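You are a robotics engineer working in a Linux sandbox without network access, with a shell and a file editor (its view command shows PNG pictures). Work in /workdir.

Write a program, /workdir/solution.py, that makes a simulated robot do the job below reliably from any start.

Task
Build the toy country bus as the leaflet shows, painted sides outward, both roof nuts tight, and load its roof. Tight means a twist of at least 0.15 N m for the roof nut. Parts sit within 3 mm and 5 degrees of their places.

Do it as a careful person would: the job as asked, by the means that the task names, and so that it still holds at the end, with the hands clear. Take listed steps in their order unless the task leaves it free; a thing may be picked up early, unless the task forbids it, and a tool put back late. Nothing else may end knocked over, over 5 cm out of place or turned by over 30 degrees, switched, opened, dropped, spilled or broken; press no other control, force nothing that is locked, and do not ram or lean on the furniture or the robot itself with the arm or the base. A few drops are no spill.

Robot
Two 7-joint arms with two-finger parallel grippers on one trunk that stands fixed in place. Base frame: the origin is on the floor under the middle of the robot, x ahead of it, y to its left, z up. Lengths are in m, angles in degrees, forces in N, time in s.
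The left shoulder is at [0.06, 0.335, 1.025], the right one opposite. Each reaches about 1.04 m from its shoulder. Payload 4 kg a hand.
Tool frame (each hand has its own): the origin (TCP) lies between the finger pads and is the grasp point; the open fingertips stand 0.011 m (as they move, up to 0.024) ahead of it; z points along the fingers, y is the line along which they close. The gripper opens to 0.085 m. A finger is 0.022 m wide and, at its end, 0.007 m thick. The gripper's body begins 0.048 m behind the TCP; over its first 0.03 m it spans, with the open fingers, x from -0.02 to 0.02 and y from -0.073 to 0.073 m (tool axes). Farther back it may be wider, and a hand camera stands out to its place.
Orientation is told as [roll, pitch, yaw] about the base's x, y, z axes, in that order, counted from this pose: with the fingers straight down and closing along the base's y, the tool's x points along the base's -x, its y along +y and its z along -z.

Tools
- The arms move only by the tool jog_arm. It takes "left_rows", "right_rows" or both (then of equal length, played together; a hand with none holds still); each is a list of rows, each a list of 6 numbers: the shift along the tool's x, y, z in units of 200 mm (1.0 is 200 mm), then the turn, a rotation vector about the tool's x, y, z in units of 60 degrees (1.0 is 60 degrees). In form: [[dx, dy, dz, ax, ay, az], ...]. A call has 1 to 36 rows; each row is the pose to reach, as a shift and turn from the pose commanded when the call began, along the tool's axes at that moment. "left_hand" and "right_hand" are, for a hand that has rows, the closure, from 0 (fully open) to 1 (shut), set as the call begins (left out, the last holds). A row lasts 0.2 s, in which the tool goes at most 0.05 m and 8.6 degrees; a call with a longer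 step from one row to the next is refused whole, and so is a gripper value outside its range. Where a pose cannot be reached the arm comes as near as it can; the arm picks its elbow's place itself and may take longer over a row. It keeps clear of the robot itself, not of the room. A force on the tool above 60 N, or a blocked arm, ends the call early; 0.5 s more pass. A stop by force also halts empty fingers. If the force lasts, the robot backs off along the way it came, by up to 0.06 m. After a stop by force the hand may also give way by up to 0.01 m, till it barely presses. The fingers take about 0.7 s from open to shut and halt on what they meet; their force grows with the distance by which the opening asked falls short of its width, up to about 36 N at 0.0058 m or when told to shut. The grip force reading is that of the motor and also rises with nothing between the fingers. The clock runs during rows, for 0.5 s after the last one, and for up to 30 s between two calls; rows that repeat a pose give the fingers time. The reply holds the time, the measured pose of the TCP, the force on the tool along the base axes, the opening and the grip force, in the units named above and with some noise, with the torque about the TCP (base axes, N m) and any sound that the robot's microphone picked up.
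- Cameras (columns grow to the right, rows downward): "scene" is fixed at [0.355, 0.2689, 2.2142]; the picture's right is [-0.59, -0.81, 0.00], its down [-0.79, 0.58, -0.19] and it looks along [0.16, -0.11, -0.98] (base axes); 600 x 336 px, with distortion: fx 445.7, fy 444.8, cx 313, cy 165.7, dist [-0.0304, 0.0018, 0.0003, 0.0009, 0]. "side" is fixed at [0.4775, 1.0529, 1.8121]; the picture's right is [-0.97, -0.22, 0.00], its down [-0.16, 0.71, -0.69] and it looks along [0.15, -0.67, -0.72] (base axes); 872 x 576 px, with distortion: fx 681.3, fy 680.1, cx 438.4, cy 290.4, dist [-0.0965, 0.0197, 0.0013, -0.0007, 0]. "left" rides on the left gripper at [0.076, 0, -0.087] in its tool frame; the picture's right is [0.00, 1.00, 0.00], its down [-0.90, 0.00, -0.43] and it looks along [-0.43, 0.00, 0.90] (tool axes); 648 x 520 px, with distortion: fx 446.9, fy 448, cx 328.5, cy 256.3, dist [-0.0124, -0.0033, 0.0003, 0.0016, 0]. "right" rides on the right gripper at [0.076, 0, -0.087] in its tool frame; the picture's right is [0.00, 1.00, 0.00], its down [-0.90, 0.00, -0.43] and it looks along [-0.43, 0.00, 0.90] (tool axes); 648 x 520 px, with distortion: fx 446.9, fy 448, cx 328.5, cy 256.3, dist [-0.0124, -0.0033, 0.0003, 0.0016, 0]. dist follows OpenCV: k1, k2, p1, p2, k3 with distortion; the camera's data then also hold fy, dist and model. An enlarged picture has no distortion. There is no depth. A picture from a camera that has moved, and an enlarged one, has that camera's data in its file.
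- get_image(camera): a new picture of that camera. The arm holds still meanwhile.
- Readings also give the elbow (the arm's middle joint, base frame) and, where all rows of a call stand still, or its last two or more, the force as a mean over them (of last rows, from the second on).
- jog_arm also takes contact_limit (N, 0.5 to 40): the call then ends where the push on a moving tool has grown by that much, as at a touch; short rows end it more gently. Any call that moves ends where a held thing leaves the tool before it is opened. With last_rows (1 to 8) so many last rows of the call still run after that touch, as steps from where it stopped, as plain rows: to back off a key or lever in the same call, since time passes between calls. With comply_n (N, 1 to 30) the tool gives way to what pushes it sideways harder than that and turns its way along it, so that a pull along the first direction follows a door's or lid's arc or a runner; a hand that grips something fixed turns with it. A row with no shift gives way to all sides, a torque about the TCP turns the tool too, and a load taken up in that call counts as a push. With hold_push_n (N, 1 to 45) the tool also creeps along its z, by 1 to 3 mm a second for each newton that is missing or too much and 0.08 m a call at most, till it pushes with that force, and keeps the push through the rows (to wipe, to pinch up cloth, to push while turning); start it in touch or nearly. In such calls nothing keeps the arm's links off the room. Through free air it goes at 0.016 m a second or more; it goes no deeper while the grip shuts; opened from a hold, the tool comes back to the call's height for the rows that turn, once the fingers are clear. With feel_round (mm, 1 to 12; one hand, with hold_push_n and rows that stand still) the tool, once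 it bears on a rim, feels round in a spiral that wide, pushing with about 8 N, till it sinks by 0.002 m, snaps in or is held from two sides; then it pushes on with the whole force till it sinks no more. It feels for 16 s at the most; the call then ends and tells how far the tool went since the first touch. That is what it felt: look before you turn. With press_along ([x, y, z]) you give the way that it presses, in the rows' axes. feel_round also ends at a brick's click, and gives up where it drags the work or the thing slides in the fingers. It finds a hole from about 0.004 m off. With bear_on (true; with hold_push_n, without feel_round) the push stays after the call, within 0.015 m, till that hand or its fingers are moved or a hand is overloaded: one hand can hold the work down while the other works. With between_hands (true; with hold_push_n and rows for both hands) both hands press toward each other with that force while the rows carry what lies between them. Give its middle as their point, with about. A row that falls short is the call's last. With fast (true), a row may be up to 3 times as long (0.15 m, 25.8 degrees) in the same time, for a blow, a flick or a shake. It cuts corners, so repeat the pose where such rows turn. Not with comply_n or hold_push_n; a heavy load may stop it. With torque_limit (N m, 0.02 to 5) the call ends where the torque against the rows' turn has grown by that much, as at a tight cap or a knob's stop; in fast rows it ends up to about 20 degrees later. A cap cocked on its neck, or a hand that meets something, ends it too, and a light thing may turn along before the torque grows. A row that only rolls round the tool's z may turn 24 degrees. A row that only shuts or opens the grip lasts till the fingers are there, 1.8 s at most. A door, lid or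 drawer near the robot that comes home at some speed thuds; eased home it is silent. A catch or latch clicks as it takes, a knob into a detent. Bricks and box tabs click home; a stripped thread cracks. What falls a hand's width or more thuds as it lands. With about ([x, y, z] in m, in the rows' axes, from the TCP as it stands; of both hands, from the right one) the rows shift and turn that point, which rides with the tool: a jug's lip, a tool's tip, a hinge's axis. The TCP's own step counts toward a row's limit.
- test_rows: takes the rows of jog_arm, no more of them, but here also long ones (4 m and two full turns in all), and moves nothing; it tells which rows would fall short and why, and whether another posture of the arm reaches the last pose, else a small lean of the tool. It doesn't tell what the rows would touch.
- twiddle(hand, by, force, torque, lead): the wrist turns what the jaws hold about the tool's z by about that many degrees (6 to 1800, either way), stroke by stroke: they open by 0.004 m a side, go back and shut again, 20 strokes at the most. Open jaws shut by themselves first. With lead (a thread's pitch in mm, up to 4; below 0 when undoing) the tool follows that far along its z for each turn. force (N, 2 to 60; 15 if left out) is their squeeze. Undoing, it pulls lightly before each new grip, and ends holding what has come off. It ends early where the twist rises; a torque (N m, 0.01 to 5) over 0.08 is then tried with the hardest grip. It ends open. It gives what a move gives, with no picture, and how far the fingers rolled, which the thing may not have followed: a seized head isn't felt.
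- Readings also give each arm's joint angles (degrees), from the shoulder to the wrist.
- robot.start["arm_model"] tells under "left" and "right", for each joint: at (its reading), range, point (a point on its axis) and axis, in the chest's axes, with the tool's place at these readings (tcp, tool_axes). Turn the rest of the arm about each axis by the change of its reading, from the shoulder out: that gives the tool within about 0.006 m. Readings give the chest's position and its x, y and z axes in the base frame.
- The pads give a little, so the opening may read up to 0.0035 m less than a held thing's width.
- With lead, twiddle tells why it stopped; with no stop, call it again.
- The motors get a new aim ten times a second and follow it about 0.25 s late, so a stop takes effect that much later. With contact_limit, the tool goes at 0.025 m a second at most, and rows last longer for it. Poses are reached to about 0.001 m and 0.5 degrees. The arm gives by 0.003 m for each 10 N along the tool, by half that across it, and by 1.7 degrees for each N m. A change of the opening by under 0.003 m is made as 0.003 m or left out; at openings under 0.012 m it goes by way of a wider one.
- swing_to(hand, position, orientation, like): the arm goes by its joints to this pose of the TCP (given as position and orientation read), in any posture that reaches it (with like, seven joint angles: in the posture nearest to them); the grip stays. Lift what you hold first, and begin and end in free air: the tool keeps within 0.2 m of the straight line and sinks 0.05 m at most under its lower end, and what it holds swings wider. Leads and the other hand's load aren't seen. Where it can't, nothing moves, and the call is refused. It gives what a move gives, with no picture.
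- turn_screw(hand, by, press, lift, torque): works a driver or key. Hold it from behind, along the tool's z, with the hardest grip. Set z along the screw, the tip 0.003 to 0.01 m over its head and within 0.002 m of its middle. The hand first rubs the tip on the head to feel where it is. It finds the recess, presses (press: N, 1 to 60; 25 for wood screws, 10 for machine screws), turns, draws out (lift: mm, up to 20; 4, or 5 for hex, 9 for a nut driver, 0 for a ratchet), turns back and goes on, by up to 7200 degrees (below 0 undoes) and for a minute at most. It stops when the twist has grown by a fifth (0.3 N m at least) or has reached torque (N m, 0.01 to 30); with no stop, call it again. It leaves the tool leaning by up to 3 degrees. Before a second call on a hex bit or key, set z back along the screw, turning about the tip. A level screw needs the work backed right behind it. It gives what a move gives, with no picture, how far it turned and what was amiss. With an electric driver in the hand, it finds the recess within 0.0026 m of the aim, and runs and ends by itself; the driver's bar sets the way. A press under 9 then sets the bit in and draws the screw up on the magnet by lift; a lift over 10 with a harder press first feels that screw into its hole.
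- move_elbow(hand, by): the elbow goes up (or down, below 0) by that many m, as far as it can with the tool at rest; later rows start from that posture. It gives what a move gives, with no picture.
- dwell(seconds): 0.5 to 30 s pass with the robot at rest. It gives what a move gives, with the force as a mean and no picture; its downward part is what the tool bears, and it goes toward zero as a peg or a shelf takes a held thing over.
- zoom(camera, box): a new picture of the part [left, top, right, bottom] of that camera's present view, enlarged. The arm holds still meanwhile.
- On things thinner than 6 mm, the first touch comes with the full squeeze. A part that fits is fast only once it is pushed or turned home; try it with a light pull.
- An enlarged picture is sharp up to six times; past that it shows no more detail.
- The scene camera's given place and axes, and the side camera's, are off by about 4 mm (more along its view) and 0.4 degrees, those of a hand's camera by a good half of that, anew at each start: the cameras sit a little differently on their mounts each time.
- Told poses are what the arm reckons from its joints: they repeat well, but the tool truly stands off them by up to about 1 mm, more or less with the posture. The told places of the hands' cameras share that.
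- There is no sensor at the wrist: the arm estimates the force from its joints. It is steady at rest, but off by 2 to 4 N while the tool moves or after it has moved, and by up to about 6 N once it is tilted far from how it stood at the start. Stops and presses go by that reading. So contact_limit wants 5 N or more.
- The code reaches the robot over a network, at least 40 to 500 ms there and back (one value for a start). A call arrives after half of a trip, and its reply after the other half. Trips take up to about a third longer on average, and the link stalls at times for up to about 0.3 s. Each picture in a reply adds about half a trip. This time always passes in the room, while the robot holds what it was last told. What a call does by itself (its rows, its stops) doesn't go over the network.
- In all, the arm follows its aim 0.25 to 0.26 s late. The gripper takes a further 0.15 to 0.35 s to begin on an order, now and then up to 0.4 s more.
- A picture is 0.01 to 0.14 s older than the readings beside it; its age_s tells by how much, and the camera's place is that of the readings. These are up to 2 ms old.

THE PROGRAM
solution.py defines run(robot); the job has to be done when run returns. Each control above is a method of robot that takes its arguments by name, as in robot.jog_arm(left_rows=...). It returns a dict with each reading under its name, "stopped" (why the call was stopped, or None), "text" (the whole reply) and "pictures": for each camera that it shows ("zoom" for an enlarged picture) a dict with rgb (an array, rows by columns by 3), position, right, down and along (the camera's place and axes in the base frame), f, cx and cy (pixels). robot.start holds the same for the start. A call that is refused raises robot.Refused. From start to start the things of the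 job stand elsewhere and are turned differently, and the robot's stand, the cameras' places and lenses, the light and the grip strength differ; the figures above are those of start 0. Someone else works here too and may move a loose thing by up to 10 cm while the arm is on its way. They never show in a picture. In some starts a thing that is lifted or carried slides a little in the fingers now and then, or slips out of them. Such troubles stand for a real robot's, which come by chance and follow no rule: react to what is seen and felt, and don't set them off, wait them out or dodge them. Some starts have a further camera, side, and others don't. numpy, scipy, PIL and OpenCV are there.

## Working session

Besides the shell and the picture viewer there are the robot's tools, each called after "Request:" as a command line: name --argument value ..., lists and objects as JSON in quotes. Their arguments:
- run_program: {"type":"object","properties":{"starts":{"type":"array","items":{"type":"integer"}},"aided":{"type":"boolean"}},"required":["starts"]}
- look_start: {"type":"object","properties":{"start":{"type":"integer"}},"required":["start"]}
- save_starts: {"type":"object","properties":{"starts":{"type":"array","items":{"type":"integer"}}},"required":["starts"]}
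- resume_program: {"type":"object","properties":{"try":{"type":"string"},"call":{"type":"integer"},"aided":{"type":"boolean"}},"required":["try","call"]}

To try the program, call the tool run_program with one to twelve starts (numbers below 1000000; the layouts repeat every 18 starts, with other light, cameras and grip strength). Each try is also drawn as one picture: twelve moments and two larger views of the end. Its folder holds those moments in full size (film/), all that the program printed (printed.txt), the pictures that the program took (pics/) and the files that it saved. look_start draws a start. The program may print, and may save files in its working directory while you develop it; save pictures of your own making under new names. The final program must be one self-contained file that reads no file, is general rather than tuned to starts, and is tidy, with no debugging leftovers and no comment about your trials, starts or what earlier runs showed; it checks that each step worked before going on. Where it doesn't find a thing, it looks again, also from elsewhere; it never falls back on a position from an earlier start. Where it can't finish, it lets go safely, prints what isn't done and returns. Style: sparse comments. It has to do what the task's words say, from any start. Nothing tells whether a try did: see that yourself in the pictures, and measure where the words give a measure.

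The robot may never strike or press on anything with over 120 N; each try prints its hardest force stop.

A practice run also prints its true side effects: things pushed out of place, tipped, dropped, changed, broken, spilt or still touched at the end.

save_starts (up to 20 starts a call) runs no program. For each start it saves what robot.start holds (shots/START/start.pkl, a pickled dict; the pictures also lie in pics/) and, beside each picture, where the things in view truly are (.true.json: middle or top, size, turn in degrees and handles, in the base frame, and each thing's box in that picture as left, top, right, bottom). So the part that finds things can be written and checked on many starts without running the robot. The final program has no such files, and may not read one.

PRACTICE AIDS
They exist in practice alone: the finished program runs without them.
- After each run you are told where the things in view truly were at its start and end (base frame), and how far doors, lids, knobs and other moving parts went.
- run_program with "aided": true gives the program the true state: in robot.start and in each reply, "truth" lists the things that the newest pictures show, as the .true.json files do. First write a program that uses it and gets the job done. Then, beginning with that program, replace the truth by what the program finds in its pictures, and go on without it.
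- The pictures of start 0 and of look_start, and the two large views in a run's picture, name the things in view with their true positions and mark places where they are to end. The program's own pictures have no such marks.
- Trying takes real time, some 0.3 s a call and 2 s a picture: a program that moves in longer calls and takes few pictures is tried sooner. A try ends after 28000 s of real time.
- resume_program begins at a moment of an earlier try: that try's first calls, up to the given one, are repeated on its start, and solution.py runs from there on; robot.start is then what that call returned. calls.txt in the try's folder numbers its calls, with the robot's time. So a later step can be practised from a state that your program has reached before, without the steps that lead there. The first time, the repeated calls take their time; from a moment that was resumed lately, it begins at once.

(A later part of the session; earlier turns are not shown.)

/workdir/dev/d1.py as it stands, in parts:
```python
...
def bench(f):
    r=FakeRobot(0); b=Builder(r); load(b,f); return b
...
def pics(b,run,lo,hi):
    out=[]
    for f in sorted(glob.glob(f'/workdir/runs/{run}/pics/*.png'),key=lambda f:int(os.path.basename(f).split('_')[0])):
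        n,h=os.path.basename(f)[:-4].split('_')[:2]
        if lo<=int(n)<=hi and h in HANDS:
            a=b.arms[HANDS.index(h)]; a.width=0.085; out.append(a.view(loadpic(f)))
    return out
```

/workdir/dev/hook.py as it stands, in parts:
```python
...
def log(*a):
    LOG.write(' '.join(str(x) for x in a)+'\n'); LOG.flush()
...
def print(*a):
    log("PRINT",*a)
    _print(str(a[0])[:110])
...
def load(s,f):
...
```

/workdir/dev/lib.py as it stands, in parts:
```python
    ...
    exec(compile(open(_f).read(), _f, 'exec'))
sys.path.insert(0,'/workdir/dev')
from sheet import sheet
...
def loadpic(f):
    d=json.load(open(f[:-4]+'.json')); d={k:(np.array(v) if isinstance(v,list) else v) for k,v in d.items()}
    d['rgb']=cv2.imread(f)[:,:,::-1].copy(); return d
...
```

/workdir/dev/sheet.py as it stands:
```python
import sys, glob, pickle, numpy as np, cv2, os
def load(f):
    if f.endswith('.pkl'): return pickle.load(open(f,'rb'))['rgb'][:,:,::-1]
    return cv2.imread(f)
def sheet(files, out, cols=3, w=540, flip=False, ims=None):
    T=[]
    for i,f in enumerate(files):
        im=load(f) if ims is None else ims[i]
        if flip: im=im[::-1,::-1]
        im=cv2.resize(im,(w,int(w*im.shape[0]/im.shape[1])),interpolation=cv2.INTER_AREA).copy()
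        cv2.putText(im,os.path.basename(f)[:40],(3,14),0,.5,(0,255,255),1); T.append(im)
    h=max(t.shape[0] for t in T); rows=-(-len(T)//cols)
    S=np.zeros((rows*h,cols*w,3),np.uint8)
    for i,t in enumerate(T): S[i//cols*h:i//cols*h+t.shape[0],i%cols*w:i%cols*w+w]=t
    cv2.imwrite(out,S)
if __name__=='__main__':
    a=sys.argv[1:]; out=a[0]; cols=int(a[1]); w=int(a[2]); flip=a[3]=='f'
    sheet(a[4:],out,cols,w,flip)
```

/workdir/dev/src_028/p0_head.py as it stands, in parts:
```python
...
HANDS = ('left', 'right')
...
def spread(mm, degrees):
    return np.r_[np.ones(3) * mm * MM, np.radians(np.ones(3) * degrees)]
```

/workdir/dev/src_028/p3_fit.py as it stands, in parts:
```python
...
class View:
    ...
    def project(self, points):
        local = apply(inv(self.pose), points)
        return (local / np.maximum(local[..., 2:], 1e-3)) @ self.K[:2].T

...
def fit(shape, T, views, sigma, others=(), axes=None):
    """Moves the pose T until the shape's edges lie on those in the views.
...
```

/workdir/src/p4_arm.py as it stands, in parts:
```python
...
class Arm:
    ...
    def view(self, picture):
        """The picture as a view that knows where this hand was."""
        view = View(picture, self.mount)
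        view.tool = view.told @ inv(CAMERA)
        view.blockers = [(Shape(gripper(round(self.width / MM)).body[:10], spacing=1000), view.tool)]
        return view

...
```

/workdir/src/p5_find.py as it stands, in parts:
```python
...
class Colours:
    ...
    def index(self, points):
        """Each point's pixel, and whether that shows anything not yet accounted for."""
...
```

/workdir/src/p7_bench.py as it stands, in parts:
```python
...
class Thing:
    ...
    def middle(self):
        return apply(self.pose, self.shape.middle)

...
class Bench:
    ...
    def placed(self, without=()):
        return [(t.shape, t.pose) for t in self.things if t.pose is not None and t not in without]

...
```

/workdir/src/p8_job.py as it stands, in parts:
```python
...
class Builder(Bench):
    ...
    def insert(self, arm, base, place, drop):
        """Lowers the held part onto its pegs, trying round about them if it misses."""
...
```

View /tmp/a.png

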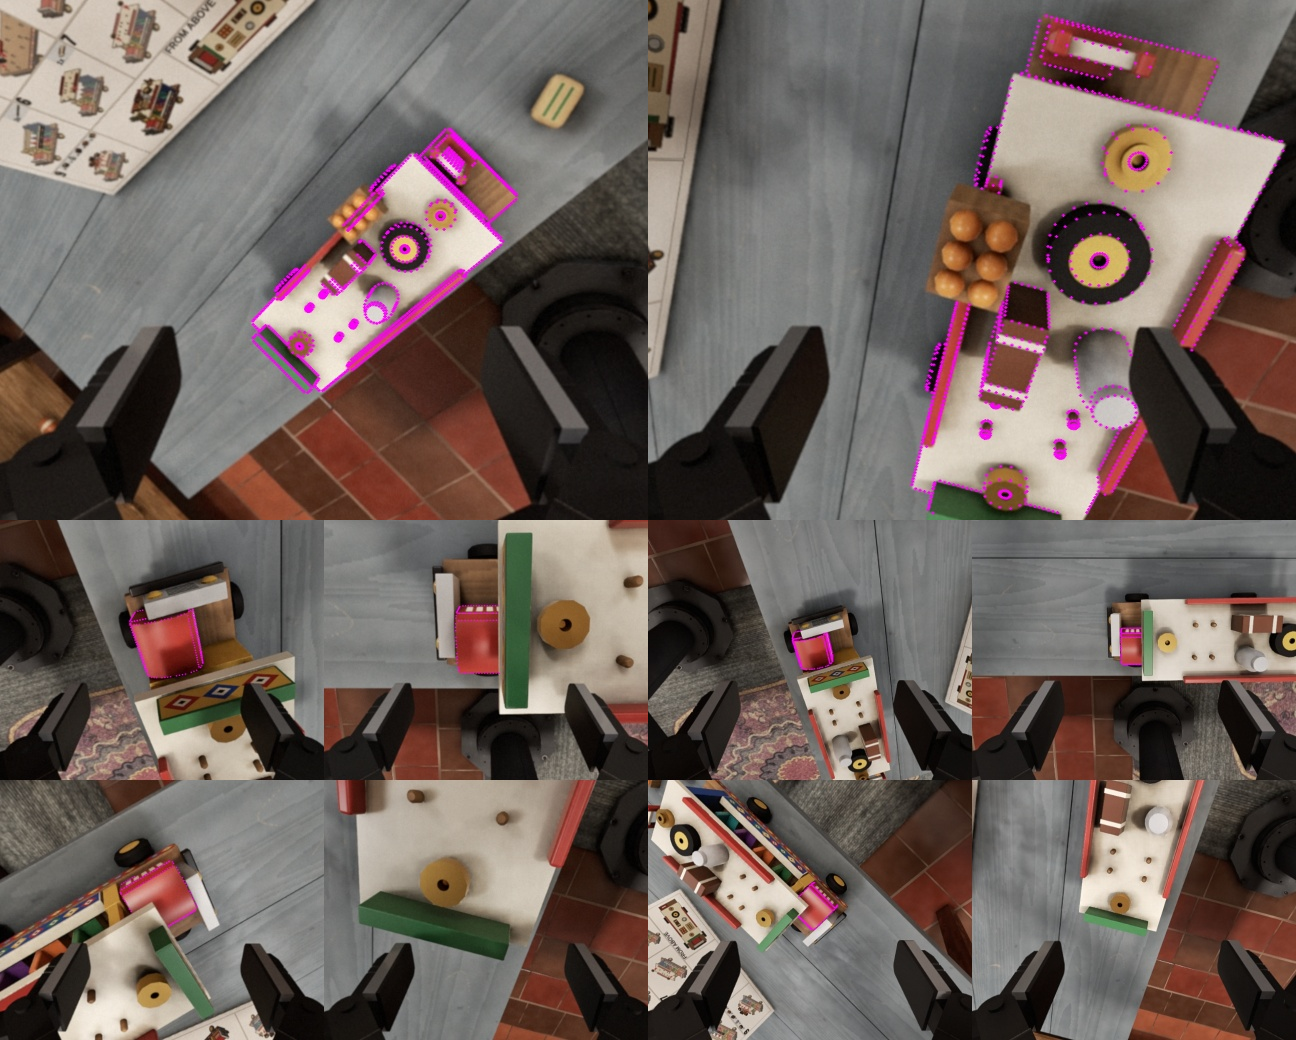

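```bash
cd /workdir/runs/037_start416; sed -n 1,470p log.txt | grep -n "bonnet\|^==\|PRINT\|DROP" | cut -c1-200 | tail -70; sed -n 425,470p log.txt | cut -c1-220
```

```text
8:  search bonnet 1.89(580.8 220.2)-58 1.89(580.8 220.1)123 1.88(580.8 220.1)123
32:== #28 t87 cpu70 bonnet
33: #28 t87 take bonnet m3.9 left w55 o67 at (0.0 0.0 29.5) yaw 212>180 lean (2.7 -4.2) ease 187 45 from (580.8 220.2) to (747.6 209.0)
34:   #31 fit bonnet q0.98 (0.3 -0.4 0.6)(0.0 -0.0 -0.1) e152
36:   #39 fit bonnet held q0.96 (-0.2 0.0 0.1)(-0.0 -0.3 0.0) e157
39:   #42 fit bonnet held q0.94 (-0.2 0.0 0.0)(0.0 -0.3 0.0) e157
43:   #45 fit bonnet held q0.96 (-0.2 0.0 0.0)(-0.0 -0.3 0.0) e157
46:   #47 fit bonnet held q0.96 (-0.2 0.0 0.1)(0.0 -0.3 0.0) e157
49:   #49 fit bonnet held q0.95 (-0.2 0.0 0.1)(-0.0 -0.3 0.0) e157
53:   #52 fit bonnet q0.98 (-0.5 -0.2 0.5)(0.1 0.0 -0.1) e156
57:   #55 fit bonnet q0.99 (0.4 -0.2 0.3)(0.1 0.3 0.0) e159
59:== #55 t124 cpu73 grille
60: #55 t124 take bonnet m3.4 left w55 o67 at (0.0 0.0 29.5) yaw 179>185 lean (-0.0 -5.1) ease 45 72 from (748.2 208.9) to (719.4 208.3)
83:== #89 t176 cpu77 tailboard
96:PRINT Trouble: the left arm was stopped: stopped in row 3 (left hand): the held thing left the tool; the commanded pose is now the measured one.
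99:== #100 t192 cpu78 review tailboard
126:  has_moved bonnet fitted q0.96 e569 off1.2 False
128:== #117 t244 cpu111 tailboard
154:== #141 t288 cpu113 windscreen
177:== #167 t330 cpu117 green seat
187:DROP board leg0 at (611.8 66.6 811.6) bus (735.0 87.9 790.3)
188:PRINT Trouble: injected drop of the board.
189:== #196 t375 cpu120 review board
217:  has_moved bonnet fitted q0.94 e409 off0.9 False
219:== #217 t447 cpu159 green seat
226: #233 t476 take bonnet m3.4 left w56 o68 at (0.0 0.0 31.5) yaw 277>286 lean (-5.0 -0.4) ease 51 59 from (721.1 209.3) to (670.3 205.6)
250:== #270 t530 cpu165 orange seat
274:== #291 t565 cpu169 purple seat
290:== #311 t600 cpu171 teal seat
313:== #334 t632 cpu175 board
327:DROP board leg1 at (585.6 379.6 920.0) bus (619.5 -26.7 791.0)
328:PRINT Trouble: injected drop of the board.
329:== #375 t705 cpu182 review board
353:  has_moved bonnet fitted q0.94 e419 off1.6 False
359:== #398 t794 cpu220 board
403:== #467 t914 cpu238 board
419:== #493 t950 cpu240 review board
433:  has_moved bonnet fitted q0.91 e398 off1.2 False
441:== #506 t980 cpu247 roof
447:PRINT Trouble: the left arm was stopped: stopped in row 4 (left hand): the held thing left the tool; the commanded pose is now the measured one.
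448:== #519 t1012 cpu249 review roof
467:  has_moved bonnet fitted q0.97 e75 off1.1 False
  has_moved oranges loose q0.92 e428 off0.6 False
  has_moved suitcase loose q0.99 e317 off0.8 False
  has_moved nut loose q0.98 e30 off0.7 False
  has_moved nut loose q0.95 e44 off0.5 False
  has_moved wheel loose q0.99 e100 off1.2 False
  has_moved churn loose q0.91 e201 off0.5 False
  has_moved tailboard fitted q0.95 e789 off0.8 False
  has_moved windscreen fitted q0.93 e1135 off0.6 False
  has_moved bonnet fitted q0.91 e398 off1.2 False
  has_moved green seat fitted q0.94 e542 off0.7 False
  has_moved orange seat fitted q0.93 e499 off1.0 False
  has_moved purple seat fitted q0.95 e479 off0.7 False
  has_moved teal seat fitted q0.95 e472 off0.8 False
  has_moved board fitted q0.98 e498 off0.9 False
  has_moved board fitted q0.98 e748 off1.0 False
  has_moved grille fitted q0.97 e239 off0.8 False
== #506 t980 cpu247 roof
   #509 fit chassis q0.91 (0.4 0.4 0.1)(0.0 0.0 -0.0) e1182
 #509 t996 take roof m3.7 left w6 o18 at (-0.3 -52.6 36.5) yaw 118>90 lean (-0.0 0.0) ease 29 60 from (797.8 438.4) to (619.1 -38.7)
   #512 fit roof q0.92 (0.4 0.5 1.2)(0.0 -0.0 -0.1) e269
   #516 gripped 6.8 (0.2 0.0 0.4)(0.0 -0.1 0.0)
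   #517 jog_arm | stopped in row 4 (left hand): the held thing left the tool; the commanded pose is now the measured one [[1.0, 1.6, -0.8]]
PRINT Trouble: the left arm was stopped: stopped in row 4 (left hand): the held thing left the tool; the commanded pose is now the measured one.
== #519 t1012 cpu249 review roof
   #528 fit chassis q0.93 (-0.2 -0.8 0.2)(0.0 0.0 0.0) e529
 #528 REFIND roof
  search roof 2.29(774.0 424.0)-60 2.29(774.0 424.0)-60 2.29(774.0 424.0)-60
  free m2.56 (773.8 424.3 751.3) (-0.00 -0.00 1.00) -60
  free m2.55 (773.9 424.3 751.3) (-0.00 -0.00 1.00) -60
   #537 fit chassis q0.00 (0.0 0.0 0.0)(0.0 0.0 0.0) e0
  refound (773.9 424.3 751.3) (-0.00 -0.00 1.00) -60
  has_moved crest loose q0.94 e507 off0.8 False
  has_moved ladder loose q0.93 e127 off1.4 False
  has_moved sack loose q0.00 e0 off0.0 False
  has_moved oranges loose q0.93 e142 off0.9 False
  has_moved suitcase loose q0.98 e36 off0.9 False
  has_moved nut loose q0.00 e0 off0.0 False
  has_moved nut loose q0.99 e28 off1.1 False
  has_moved wheel loose q0.95 e62 off1.2 False
  has_moved churn loose q0.96 e73 off0.9 False
  has_moved tailboard fitted q0.00 e0 off0.0 False
  has_moved windscreen fitted q0.92 e70 off0.5 False
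  has_moved bonnet fitted q0.97 e75 off1.1 False
  has_moved green seat fitted q0.00 e0 off0.0 False
  has_moved orange seat fitted q0.00 e0 off0.0 False
  has_moved purple seat fitted q0.00 e0 off0.0 False
```

```bash
cd /workdir/runs/037_start416; python3 -c "
import cv2,numpy as np,glob
fs=sorted(glob.glob('film/*.png'))[6:10]
ims=[cv2.imread(f) for f in fs]; print(ims[0].shape)
cv2.imwrite('/tmp/a.png',np.vstack([np.hstack(ims[:2]),np.hstack(ims[2:])]))
"; sed -n 537,600p calls.txt | cut -c1-150 | head -30; ls pics/*.png | wc -l
```

```text
(400, 640, 3)
537 1070.0 s get_image
538 1087.6 s jog_arm
539 1087.9 s get_image
540 1091.6 s jog_arm
541 1093.1 s jog_arm
542 1093.3 s get_image
543 1094.7 s jog_arm
544 1095.6 s jog_arm
545 1096.9 s jog_arm
546 1098.1 s jog_arm
547 1099.7 s jog_arm
548 1102.6 s jog_arm
549 1103.6 s jog_arm
550 1103.8 s get_image
551 1105.0 s jog_arm
552 1106.2 s jog_arm
553 1106.4 s get_image
554 1109.3 s jog_arm
555 1109.5 s get_image
556 1111.2 s jog_arm
557 1112.1 s jog_arm
558 1112.3 s get_image
559 1115.3 s jog_arm
560 1115.5 s get_image
561 1121.4 s jog_arm
562 1125.1 s jog_arm
563 1126.0 s jog_arm
564 1126.1 s get_image
565 1127.5 s jog_arm
566 1128.3 s jog_arm
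347
```

View /tmp/a.png

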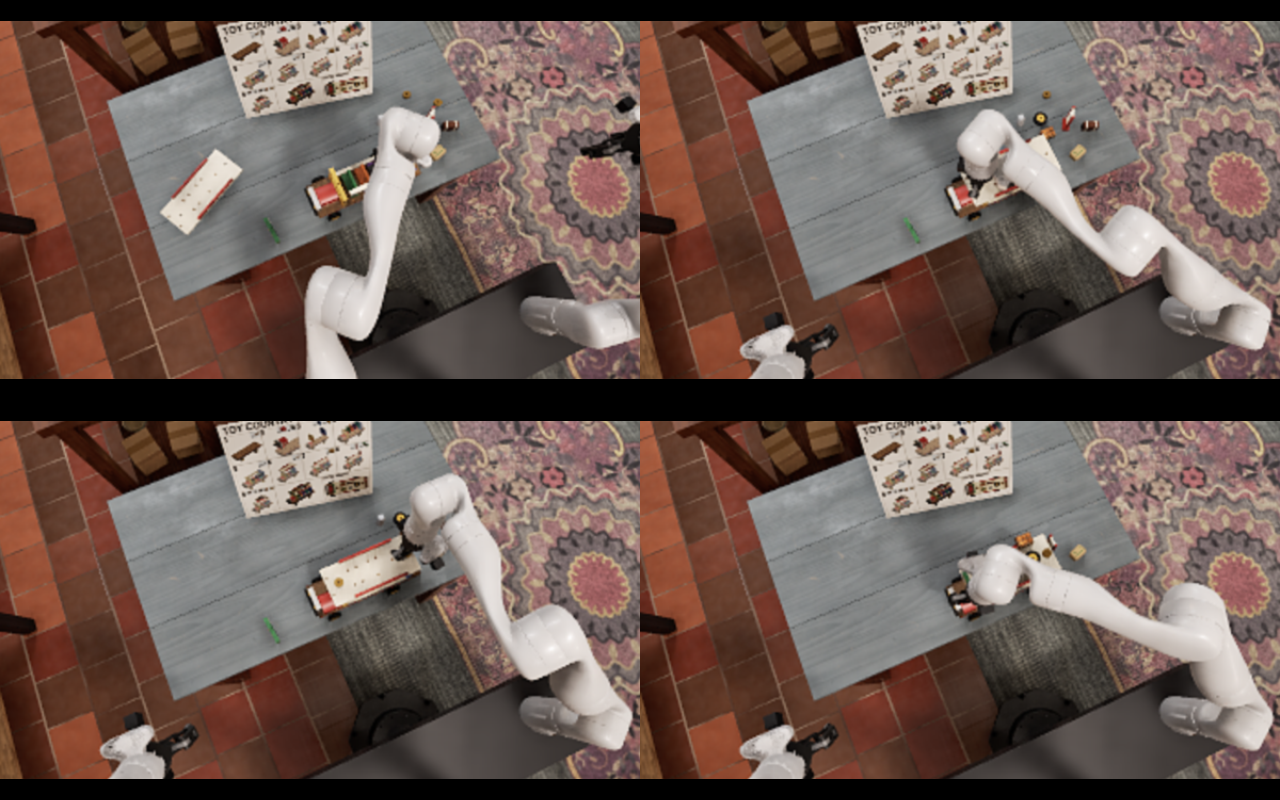

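```bash
cd /workdir/dev; export OMP_NUM_THREADS=1 OPENBLAS_NUM_THREADS=1; cat lib.py | head -40; cat > /tmp/b1.py <<'E'
import sys; sys.path.insert(0,'/workdir/dev')
from d1 import *
run='037_start416'
b=bench(f'/workdir/runs/{run}/state_829.pkl')
bon=[t for t in b.things if t.kind=='bonnet'][0]
fs=sorted(glob.glob(f'/workdir/runs/{run}/pics/*.png'),key=lambda f:int(os.path.basename(f).split('_')[0]))
import json
tiles=[]
for f in fs:
    n,h=os.path.basename(f)[:-4].split('_')[:2]
    if int(n)<480 or h not in HANDS: continue
    a=b.arms[HANDS.index(h)]; a.width=0.085; v=a.view(loadpic(f))
    T,q,e=fit(bon.shape,bon.pose,[v],spread(1,1),b.placed([bon]))
    if e>15:
        print(n,h,round(q,2),round(e),json.load(open(f[:-4]+'.json')).get('t'))
        u,w=v.project(bon.middle[None])[0].astype(int)
        im=cv2.copyMakeBorder(v.rgb[:,:,::-1],150,150,150,150,cv2.BORDER_CONSTANT); u=np.clip(u,-20,660); w=np.clip(w,-20,530)
        c=im[w+50:w+250,u+50:u+250].copy(); cv2.putText(c,n,(5,20),0,0.7,(0,255,255),2); tiles.append(c)
tiles=tiles[:30]; tiles+=[tiles[0]*0]*(-len(tiles)%6)
cv2.imwrite('/tmp/a.png',np.vstack([np.hstack(tiles[i:i+6]) for i in range(0,len(tiles),6)]))
E
python3 /tmp/b1.py | head -40
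```

```text
import glob, pickle, json, os, sys, time
for _f in sorted(glob.glob('/workdir/src/p[0-9]*.py')):
    exec(compile(open(_f).read(), _f, 'exec'))
sys.path.insert(0,'/workdir/dev')
from sheet import sheet
def pk(f): return pickle.load(open(f,'rb'))
def loadpic(f):
    d=json.load(open(f[:-4]+'.json')); d={k:(np.array(v) if isinstance(v,list) else v) for k,v in d.items()}
    d['rgb']=cv2.imread(f)[:,:,::-1].copy(); return d
def overlay(view, items, scale=1.0, crop=None, others=()):
    im=cv2.resize(view.rgb[:,:,::-1],None,fx=scale,fy=scale,interpolation=cv2.INTER_CUBIC).copy(); allp=[]
    for shape,T in items:
        p,a,w=shape.outline(apply(inv(T),view.eye)); P=apply(T,p); P=P[view.sees(P,[o for o in others if o[1] is not T])]
        if len(P)==0: continue
        uv=(view.project(P)+0.5)*scale-0.5; allp.append(uv)
        for u,v in uv: cv2.circle(im,(int(u*16),int(v*16)),16,(255,0,255),-1,cv2.LINE_AA,4)
    if crop and allp:
        uv=np.vstack(allp); c=(uv.min(0)+uv.max(0))/2; h=max(uv.max(0)-uv.min(0))/2+crop
        M=np.array([[1,0,h-c[0]],[0,1,h-c[1]]]); im=cv2.warpAffine(im,M,(int(2*h),int(2*h)))
    return im
def tool(s,h): return frame(s[h+'_position'],Rotation.from_euler('xyz',s[h+'_orientation'],degrees=True).as_matrix()@np.diag([-1,1,-1]))
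NAMES={'bus chassis':'chassis','radiator grille':'grille','bus bonnet':'bonnet','windscreen frame':'windscreen','bus tailboard':'tailboard','green bus seat':'green seat','orange bus seat':'orange seat','purple bus seat':'purple seat','teal bus seat':'teal seat','bus side board':'board','bus roof':'roof','roof crest':'crest','bus ladder':'ladder','toy coffee sack':'sack','toy orange load':'oranges'}
def truth_of(i):
    out=[]
    for t in json.load(open(f'/workdir/shots/{i%18}/pics/000_scene.true.json'))['things']:
        n=NAMES[t['name']]; sh=SHAPES[n]; T=upright(*t['centre'][:2],0.74,t['yaw'])@frame((-sh.middle[0],-sh.middle[1],-sh.points[:,2].min())); out.append((n,T))
    return out
class FakeRobot:
    def __init__(s,i): s.start=pk(f'/workdir/shots/{i}/start.pkl')
TABLE0=frame((0.87,0.08,0.74))
def survey_views(i,run='011',with_start=False):
    r=FakeRobot(i); arms={h:Arm(r,h) for h in HANDS}; rec=pk(f'/workdir/runs/{run}_start{i}/survey.pkl'); views=[]
    for h,a in arms.items():
        pics=[p for hh,p,_ in rec if hh==h]+([r.start['pictures'][h]] if with_start else []); a.calibrate(pics); views+=[a.view(p) for p in pics]
    return views,arms,View(rec[-1][1])
546 left 0.95 135 None
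551 left 0.95 33 None
572 left 0.95 83 None
647 right 0.48 64 None
764 left 0.63 94 None
767 left 0.7 93 None
770 left 0.65 90 None
774 left 0.63 85 None
776 left 0.73 86 None
792 left 0.88 21 None
894 left 0.63 104 None
915 right 0.59 139 None
918 right 0.55 96 None
921 right 0.67 128 None
929 left 0.71 141 None
931 left 0.67 104 None
933 left 0.74 72 None
938 right 0.54 64 None
947 right 0.64 143 None
950 right 0.52 96 None
953 right 0.63 108 None
995 left 0.6 148 None
997 left 0.61 99 None
999 left 0.79 118 None
1004 left 0.54 146 None
1007 left 0.55 102 None
1011 left 0.58 116 None
1017 left 0.65 148 None
1019 left 0.6 99 None
1021 left 0.79 118 None
1026 left 0.52 147 None
1029 left 0.56 102 None
1034 left 0.58 108 None
1040 left 0.6 148 None
1042 left 0.64 99 None
1044 left 0.81 116 None
1049 left 0.52 148 None
1052 left 0.5 96 None
1056 left 0.56 116 None
1062 left 0.64 149 None
```

View /tmp/a.png

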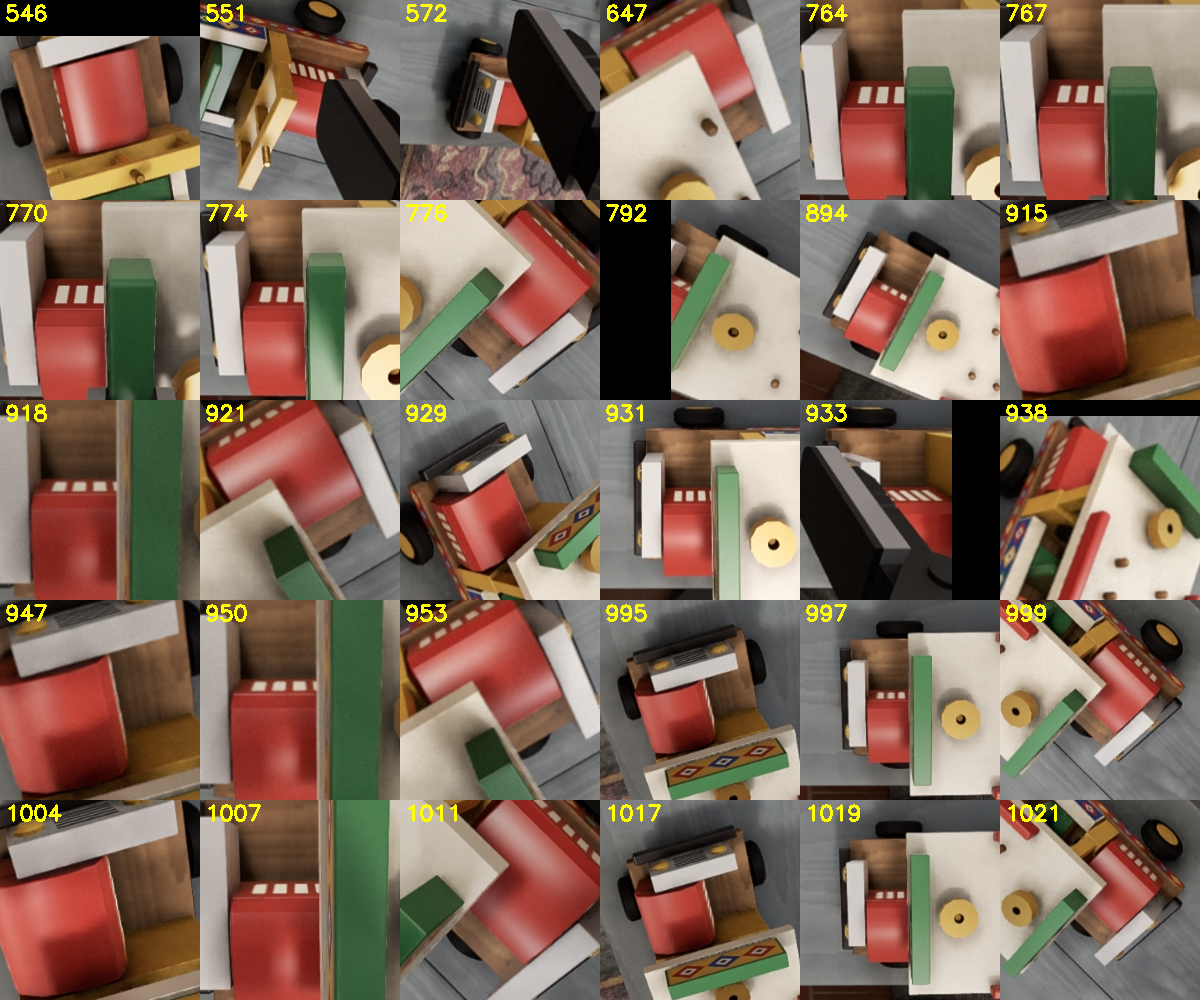

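```bash
cd /workdir/dev; cat > /tmp/b2.py <<'E'
import sys; sys.path.insert(0,'/workdir/dev')
from d1 import *
run='037_start416'
fs=sorted(glob.glob(f'/workdir/runs/{run}/pics/*.png'),key=lambda f:int(os.path.basename(f).split('_')[0]))
tiles=[]
for f in fs:
    n,h=os.path.basename(f)[:-4].split('_')[:2]
    if not 585<=int(n)<=650: continue
    c=cv2.resize(cv2.imread(f),(324,260),interpolation=cv2.INTER_AREA); cv2.putText(c,n+h,(5,20),0,0.7,(0,255,255),2); tiles.append(c)
tiles+=[tiles[0]*0]*(-len(tiles)%5)
cv2.imwrite('/tmp/a.png',np.vstack([np.hstack(tiles[i:i+5]) for i in range(0,len(tiles),5)]))
E
python3 /tmp/b2.py; cat /workdir/runs/037_start416/pics/593_left.json | head -c 600
```

```text
{"position": [0.767, 0.3318, 0.8978], "right": [-0.8639, -0.5037, 0.0004], "down": [-0.4537, 0.7786, 0.4336], "along": [-0.2186, 0.3743, -0.9012], "f": 446.9, "cx": 328.5, "cy": 256.3, "fy": 448.0, "dist": [-0.0124, -0.0033, 0.0003, 0.0016, 0], "model": "radial", "age_s": 0.073}
```

View /tmp/a.png

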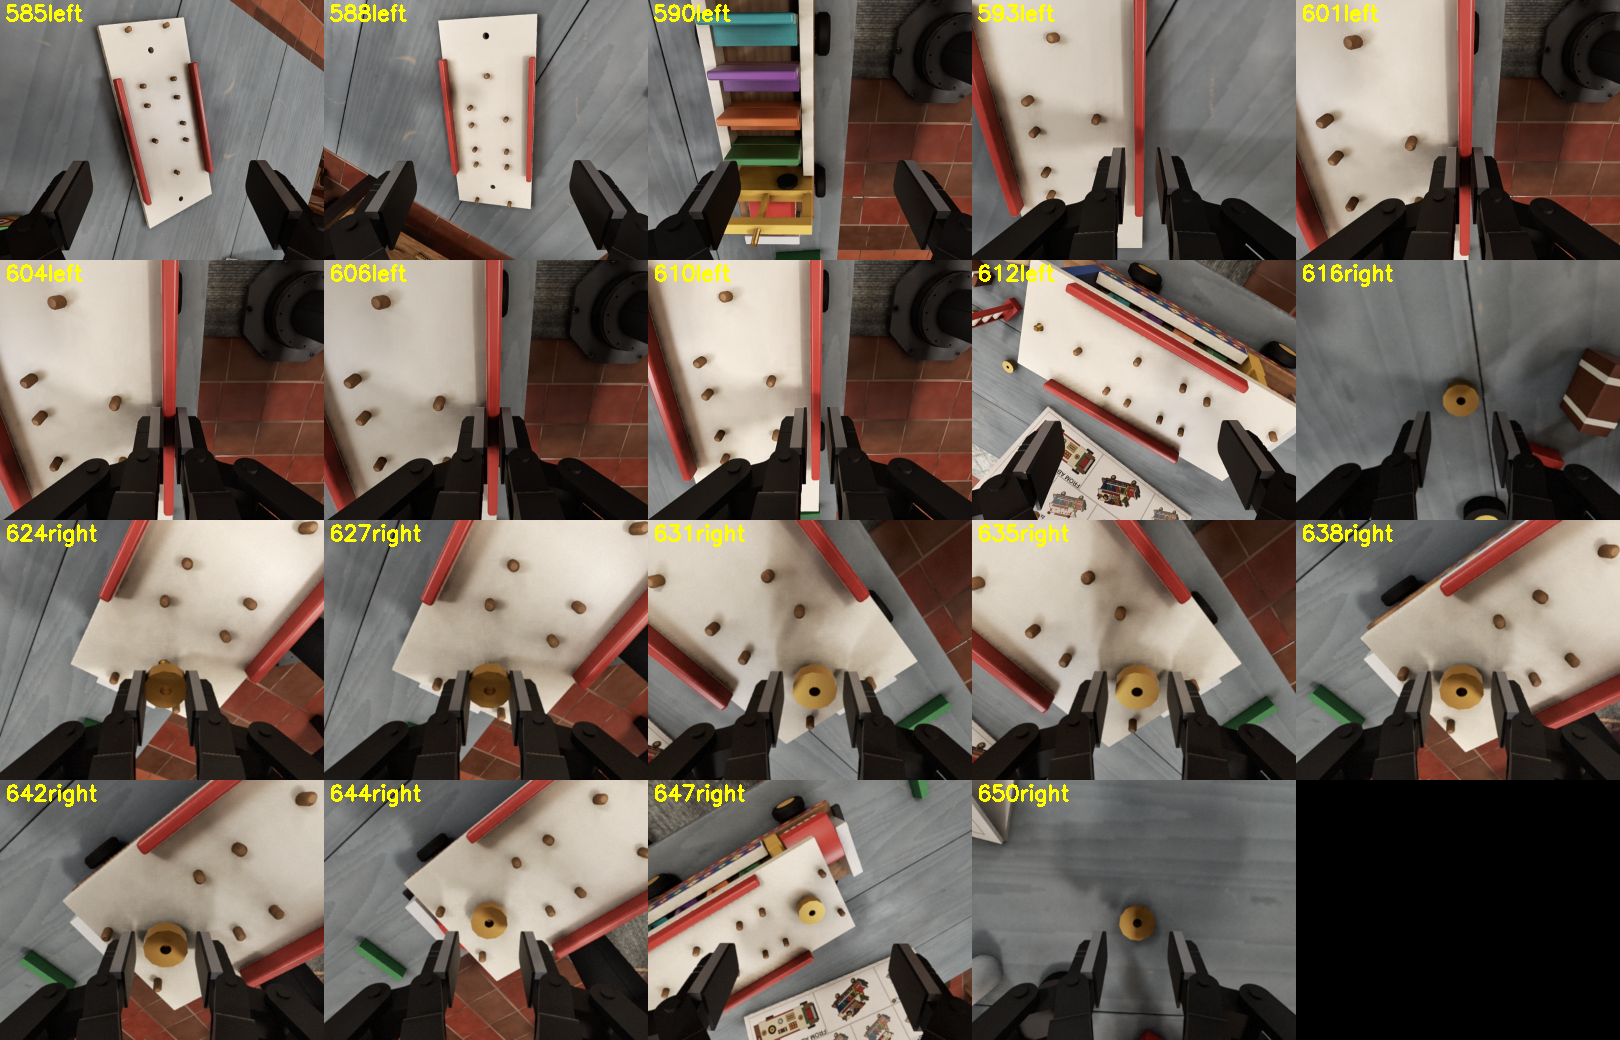

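```bash
cd /workdir/runs/037_start416; python3 -c "
import cv2,numpy as np,glob
fs=sorted(glob.glob('film/*.png'))
ims=[cv2.resize(cv2.imread(fs[k])[160:240,285:365],None,fx=5,fy=5,interpolation=cv2.INTER_CUBIC) for k in (6,7,8,11)]
a=cv2.imread('pics/612_left.png')[60:260,448:648]; b=cv2.imread('pics/647_right.png')[20:220,280:480]; c=cv2.imread('pics/590_left.png')[320:520,150:350]; d=cv2.imread('pics/644_right.png')[200:400,120:320]
r=[cv2.resize(x,None,fx=2,fy=2,interpolation=cv2.INTER_CUBIC) for x in (c,a,d,b)]
cv2.imwrite('/tmp/a.png',np.vstack([np.hstack(ims),np.hstack(r)]))
"; sed -n 546,600p calls.txt | tr '\n' ';'
```

```text
546 1098.1 s jog_arm;547 1099.7 s jog_arm;548 1102.6 s jog_arm;549 1103.6 s jog_arm;550 1103.8 s get_image;551 1105.0 s jog_arm;552 1106.2 s jog_arm;553 1106.4 s get_image;554 1109.3 s jog_arm;555 1109.5 s get_image;556 1111.2 s jog_arm;557 1112.1 s jog_arm;558 1112.3 s get_image;559 1115.3 s jog_arm;560 1115.5 s get_image;561 1121.4 s jog_arm;562 1125.1 s jog_arm;563 1126.0 s jog_arm;564 1126.1 s get_image;565 1127.5 s jog_arm;566 1128.3 s jog_arm;567 1129.6 s jog_arm;568 1131.1 s jog_arm;569 1132.7 s jog_arm;570 1136.2 s jog_arm;571 1137.8 s jog_arm;572 1138.1 s get_image;573 1139.3 s jog_arm;574 1141.0 s jog_arm;575 1141.2 s get_image;576 1143.0 s jog_arm;577 1203.5 s twiddle;578 1203.7 s get_image;579 1205.0 s jog_arm;580 1277.9 s twiddle;581 1278.1 s get_image;582 1279.2 s jog_arm;583 1333.2 s twiddle;584 1333.4 s get_image;585 1334.6 s jog_arm;586 1346.8 s twiddle;587 1347.0 s get_image;588 1348.1 s jog_arm;589 1348.4 s get_image;590 1353.8 s jog_arm;591 1355.3 s jog_arm;592 1355.5 s get_image;593 1364.2 s jog_arm;594 1366.0 s jog_arm;595 1366.2 s get_image;596 1367.5 s jog_arm;597 1368.4 s jog_arm;598 1369.6 s jog_arm;599 1370.9 s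 jog_arm;600 1371.8 s jog_arm;
```

View /tmp/a.png

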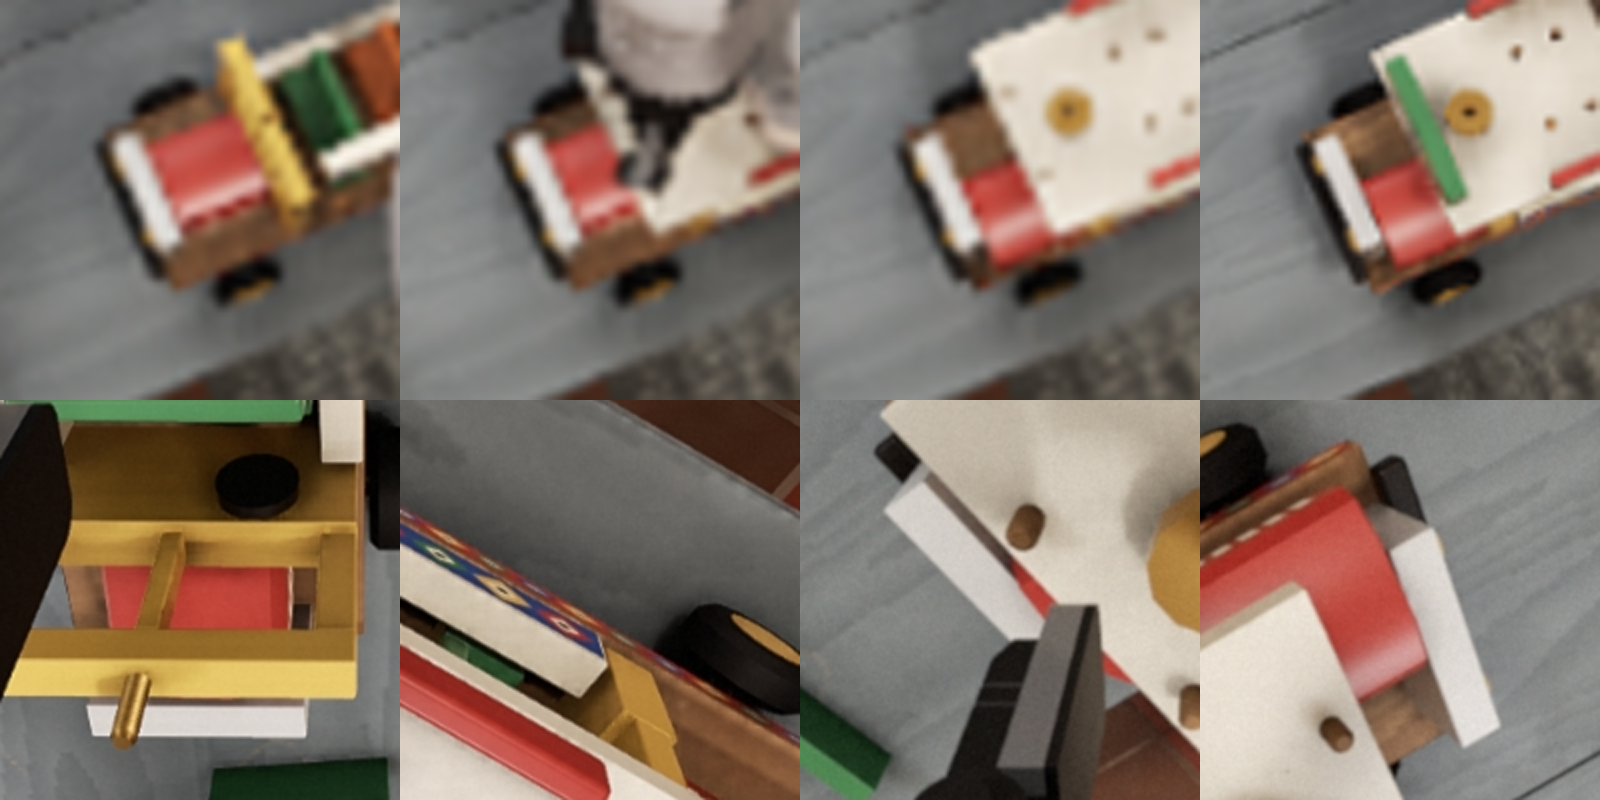

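```bash
cd /workdir/runs; grep -H "fitted.*True" */log.txt | awk -F: '{print $1, $2}' | sort | uniq -c | sort -k2 | head -30; echo; grep -H "not where it was\|bus is not seen\|did not follow" */log.txt | sort | uniq -c | head -60; ls -d */ | wc -l
```

```text
      1 037_start416/log.txt   has_moved bonnet fitted q0.65 e120 off2.1 True

      5 012_start13/log.txt:PRINT Trying again: the bus is not seen under the hand.
      3 017_start41/log.txt:PRINT Trying again: the bus is not seen under the hand.
      5 017_start47/log.txt:PRINT Trying again: the bus is not seen under the hand.
      1 017_start48/log.txt:PRINT Trying again: the bus is not seen under the hand.
      1 018_start41/log.txt:PRINT Trying again: the bus is not seen under the hand.
      1 020_start104/log.txt:PRINT Trouble: the sack is not where it was.
      1 020_start113/log.txt:PRINT Trouble: the sack is not where it was.
      1 020_start124/log.txt:PRINT Trouble: the board is not where it was.
      1 021_start127/log.txt:PRINT Trouble: the sack is not where it was.
      1 021_start139/log.txt:PRINT Trouble: the orange seat is not where it was.
      3 022_start6/log.txt:PRINT Trouble the crest is not where it was
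      1 024_start201/log.txt:PRINT Trouble: the nut is not where it was.
      1 024_start206/log.txt:PRINT Trouble: the orange seat is not where it was.
      1 024_start213/log.txt:PRINT Trouble: the purple seat is not where it was.
      1 026_start322/log.txt:PRINT Trouble: the board is not where it was.
      1 026_start322/log.txt:PRINT Trouble: the bonnet is not where it was.
      1 028_start324/log.txt:PRINT Trouble: the purple seat is not where it was.
      1 028_start325/log.txt:PRINT Trouble: the nut is not where it was.
      1 028_start328/log.txt:PRINT Trouble: the board is not where it was.
      1 034_start333/log.txt:PRINT Trouble: the suitcase is not where it was.
      1 035_start405/log.txt:PRINT Trouble: the ladder is not where it was.
      1 035_start405/log.txt:PRINT Trouble: the oranges is not where it was.
      1 037_start414/log.txt:PRINT Trouble: the bonnet is not where it was.
97
```

```bash
cd /workdir/runs/037_start421; awk '/== #833/{f=1} f' log.txt | cut -c1-200 | head -70; cd ..; echo; grep -h -B1 "misfit see_home" 02[0-9]*/log.txt 03*/log.txt | grep "fit churn" | sed 's/.* q\([0-9.]*\) .*/\1/' | sort -n | head -20 | tr '\n' ' '
```

```text
== #833 t1960 cpu453 churn
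 #833 t1960 take churn m3.3 right w27 o39 at (-2.5 0.0 29.5) yaw 183>150 lean (0.9 -19.9) ease 44 132 from (825.6 -153.3) to (595.6 -49.6)
   #837 fit churn q0.80 (-0.1 0.4 0.0)(-0.0 -0.0 0.0) e37
   #842 gripped 27.3 (0.7 0.0 -0.3)(0.0 -0.1 0.0)
   #846 fit churn held q0.87 (1.0 -0.7 0.7)(-0.0 -0.1 -0.0) e61
   #846 fit roof q0.89 (-1.6 0.3 -0.2)(0.0 0.0 0.0) e342
     misfit line_up (20.3 3.3)
   #849 fit churn held q0.86 (1.0 -0.7 0.7)(-0.1 -0.1 -0.0) e61
   #849 fit roof q0.87 (-0.3 -0.3 -0.2)(0.0 0.0 0.0) e323
     misfit line_up (11.6 0.1)
   #851 fit churn held q0.83 (1.0 -0.7 0.7)(-0.1 -0.1 -0.0) e61
   #851 fit roof q0.87 (0.2 -0.1 0.2)(-0.0 0.0 0.0) e294
     misfit lower_home (0.9 0.3)
   #854 fit roof q0.90 (-0.1 0.2 -0.3)(0.0 0.0 -0.0) e385
   #854 fit churn q0.75 (-0.4 -0.2 0.1)(-0.0 -0.2 0.0) e44
PRINT Trouble: the churn does not sit in its place.
== #854 t1989 cpu455 review churn
   #866 fit chassis q0.81 (0.3 -0.1 0.9)(-0.0 -0.0 -0.1) e4601
 #866 REFIND churn
  search churn 0.90(532.9 -20.9)1 0.89(533.1 -21.2)-3 0.89(532.8 -5.2)6
  free m1.26 (593.5 -50.1 910.0) (0.01 -0.00 1.00) -27
  free m1.03 (594.1 -50.0 908.3) (0.01 -0.01 1.00) -14
     #877 J left [99, 81, 125, 125, -78, 61, -41] elbow [0.01, -0.08, 1.09] [0.49, 0.15, 1.02] [50, 23, -92]
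     #886 J right [-48, 34, -81, 118, 40, 15, 72] elbow [0.21, -0.51, 1.38] [0.52, -0.11, 1.02] [46, 12, -50]
  search churn 
  free m1.53 (1002.3 -470.5 753.4) (1.00 -0.00 0.00) 16
     #896 J right [-7, 76, -34, 14, 46, 75, -56] elbow [0.46, -0.39, 1.13] [0.87, -0.44, 0.85] [-7, 20, 125]
     #899 J right [5, 66, 10, 54, 44, 27, -155] elbow [0.44, -0.3, 1.2] [0.91, -0.44, 0.84] [-48, 5, 61]
  free m0.00 (1002.3 -470.5 753.4) (1.00 -0.00 0.00) 16
PRINT Trouble: the churn was not found.
== #902 t2125 cpu496 review churn
   #913 fit chassis q0.78 (0.3 0.3 0.9)(-0.0 -0.0 -0.0) e4585
 #913 REFIND churn
  search churn 0.93(532.7 -27.3)1 0.92(533.7 -14.6)5 0.91(533.7 -14.7)-5
  free m1.27 (594.0 -50.1 910.5) (0.01 0.01 1.00) -28
  free m1.05 (594.2 -49.8 908.4) (-0.02 0.00 1.00) 146
     #924 J left [98, 81, 126, 125, -78, 62, -41] elbow [0.02, -0.08, 1.08] [0.49, 0.15, 1.02] [50, 23, -92]
     #933 J right [-48, 43, -90, 118, 65, 25, 50] elbow [0.24, -0.55, 1.34] [0.52, -0.11, 1.02] [46, 12, -50]
  search churn 
  free m1.31 (508.7 -390.2 753.4) (1.00 0.00 0.00) -89
     #943 J right [-37, 35, -38, 120, 52, 25, -40] elbow [0.25, -0.48, 1.37] [0.49, -0.39, 0.82] [0, 14, -180]
     #946 J left [79, 75, 66, 48, -72, 57, 94] elbow [0.15, -0.07, 1.13] [0.49, -0.36, 0.81] [-26, 7, 52]
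  free m0.55 (493.7 -427.4 759.5) (0.83 -0.00 -0.56) -5
PRINT Trouble: the churn was not found.
== #950 t2265 cpu536 review churn
   #961 fit chassis q0.80 (-0.2 -0.1 -0.0)(-0.0 -0.0 0.0) e4619
 #961 REFIND churn
  search churn 0.94(532.3 -26.0)-3 0.93(533.8 -21.9)9 0.91(533.9 -21.8)3
  free m1.24 (594.0 -49.9 909.9) (0.02 0.00 1.00) -25
  free m1.04 (594.2 -49.6 908.5) (0.01 -0.01 1.00) -16
     #972 J left [99, 80, 125, 124, -77, 61, -41] elbow [0.01, -0.08, 1.09] [0.5, 0.15, 1.02] [50, 23, -92]
     #981 J right [-49, 43, -90, 118, 64, 24, 50] elbow [0.24, -0.55, 1.34] [0.52, -0.11, 1.02] [46, 12, -50]
  search churn 
  free m1.28 (593.9 -49.7 908.4) (-0.02 -0.00 1.00) 151
  free m1.04 (594.1 -49.7 908.6) (-0.02 -0.00 1.00) 145
PRINT Trouble: the churn was not found.
PRINT END SystemExit()
PRINT Not done. Still to be fitted: churn, suitcase, oranges, sack.

0.81 0.85 0.85 0.85 0.86 0.86 0.87 0.87 0.87 0.87 0.88 0.89 0.89 0.89 0.89 0.89 0.89 0.90 0.90 0.90 
```

```bash
cd /workdir/runs; python3 - <<'E'
import re,glob,collections
Q=collections.defaultdict(list)
for f in sorted(glob.glob('02[0-9]*/log.txt')+glob.glob('03*/log.txt')):
    s=open(f).read()
    for k,q,a,b in re.findall(r'fit ([a-z ]+) q(\S+) [^\n]*\n\s+misfit see_home \((\S+) (\S+)\)',s):
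        Q[k.split()[-1]].append((float(q),max(abs(float(a)),float(b))))
for k,v in Q.items(): print(k,len(v),sorted(v)[:6], 'max misfit',sorted(x[1] for x in v)[-3:])
E
grep -c "does not sit" 02[0-9]*/log.txt 03*/log.txt | grep -v ":0"
```

```text
seat 233 [(0.69, 2.3), (0.82, 0.3), (0.86, 0.8), (0.87, 0.5), (0.88, 0.6), (0.88, 0.7)] max misfit [1.3, 1.4, 2.3]
board 116 [(0.9, 2.3), (0.91, 0.2), (0.93, 0.2), (0.93, 0.5), (0.94, 0.1), (0.94, 0.3)] max misfit [1.0, 2.3, 4.6]
roof 58 [(0.87, 1.5), (0.88, 1.6), (0.9, 1.3), (0.9, 1.7), (0.91, 1.1), (0.91, 1.4)] max misfit [1.7, 1.7, 2.5]
bonnet 64 [(0.9, 0.4), (0.91, 0.5), (0.91, 0.5), (0.92, 0.6), (0.93, 0.3), (0.94, 0.3)] max misfit [0.9, 0.9, 0.9]
grille 64 [(0.8, 0.8), (0.81, 0.7), (0.82, 0.7), (0.82, 0.7), (0.82, 0.7), (0.83, 0.7)] max misfit [0.9, 0.9, 0.9]
tailboard 60 [(0.92, 0.2), (0.92, 0.3), (0.93, 0.2), (0.93, 0.4), (0.94, 0.2), (0.94, 0.3)] max misfit [0.7, 0.8, 0.8]
windscreen 59 [(0.9, 0.1), (0.91, 0.5), (0.91, 0.5), (0.92, 0.1), (0.92, 0.3), (0.92, 0.4)] max misfit [0.9, 1.0, 3.2]
nut 108 [(0.77, 0.8), (0.78, 1.8), (0.81, 1.0), (0.82, 1.0), (0.86, 0.5), (0.86, 0.6)] max misfit [1.4, 1.4, 1.8]
ladder 52 [(0.92, 0.6), (0.93, 0.5), (0.93, 0.6), (0.93, 0.8), (0.94, 0.5), (0.94, 0.8)] max misfit [1.0, 1.0, 1.2]
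crest 52 [(0.92, 1.0), (0.93, 0.9), (0.94, 0.4), (0.96, 0.1), (0.96, 0.5), (0.97, 0.3)] max misfit [0.9, 1.0, 1.1]
wheel 52 [(0.93, 0.3), (0.93, 0.4), (0.94, 0.3), (0.94, 0.5), (0.95, 0.3), (0.95, 0.3)] max misfit [0.5, 0.5, 0.6]
churn 50 [(0.81, 0.4), (0.85, 0.3), (0.85, 0.6), (0.85, 0.7), (0.86, 0.5), (0.86, 0.6)] max misfit [0.9, 0.9, 2.5]
suitcase 50 [(0.97, 0.3), (0.97, 0.4), (0.97, 0.4), (0.97, 0.5), (0.98, 0.2), (0.98, 0.2)] max misfit [0.6, 0.6, 0.8]
oranges 48 [(0.9, 0.2), (0.92, 0.4), (0.93, 0.1), (0.94, 0.2), (0.94, 0.3), (0.94, 0.5)] max misfit [0.6, 0.7, 0.8]
sack 48 [(0.95, 0.2), (0.95, 0.3), (0.95, 0.4), (0.95, 0.5), (0.95, 0.5), (0.95, 0.8)] max misfit [0.8, 1.0, 1.0]
020_start119/log.txt:1
026_start320/log.txt:1
028_start325/log.txt:1
037_start421/log.txt:1
```

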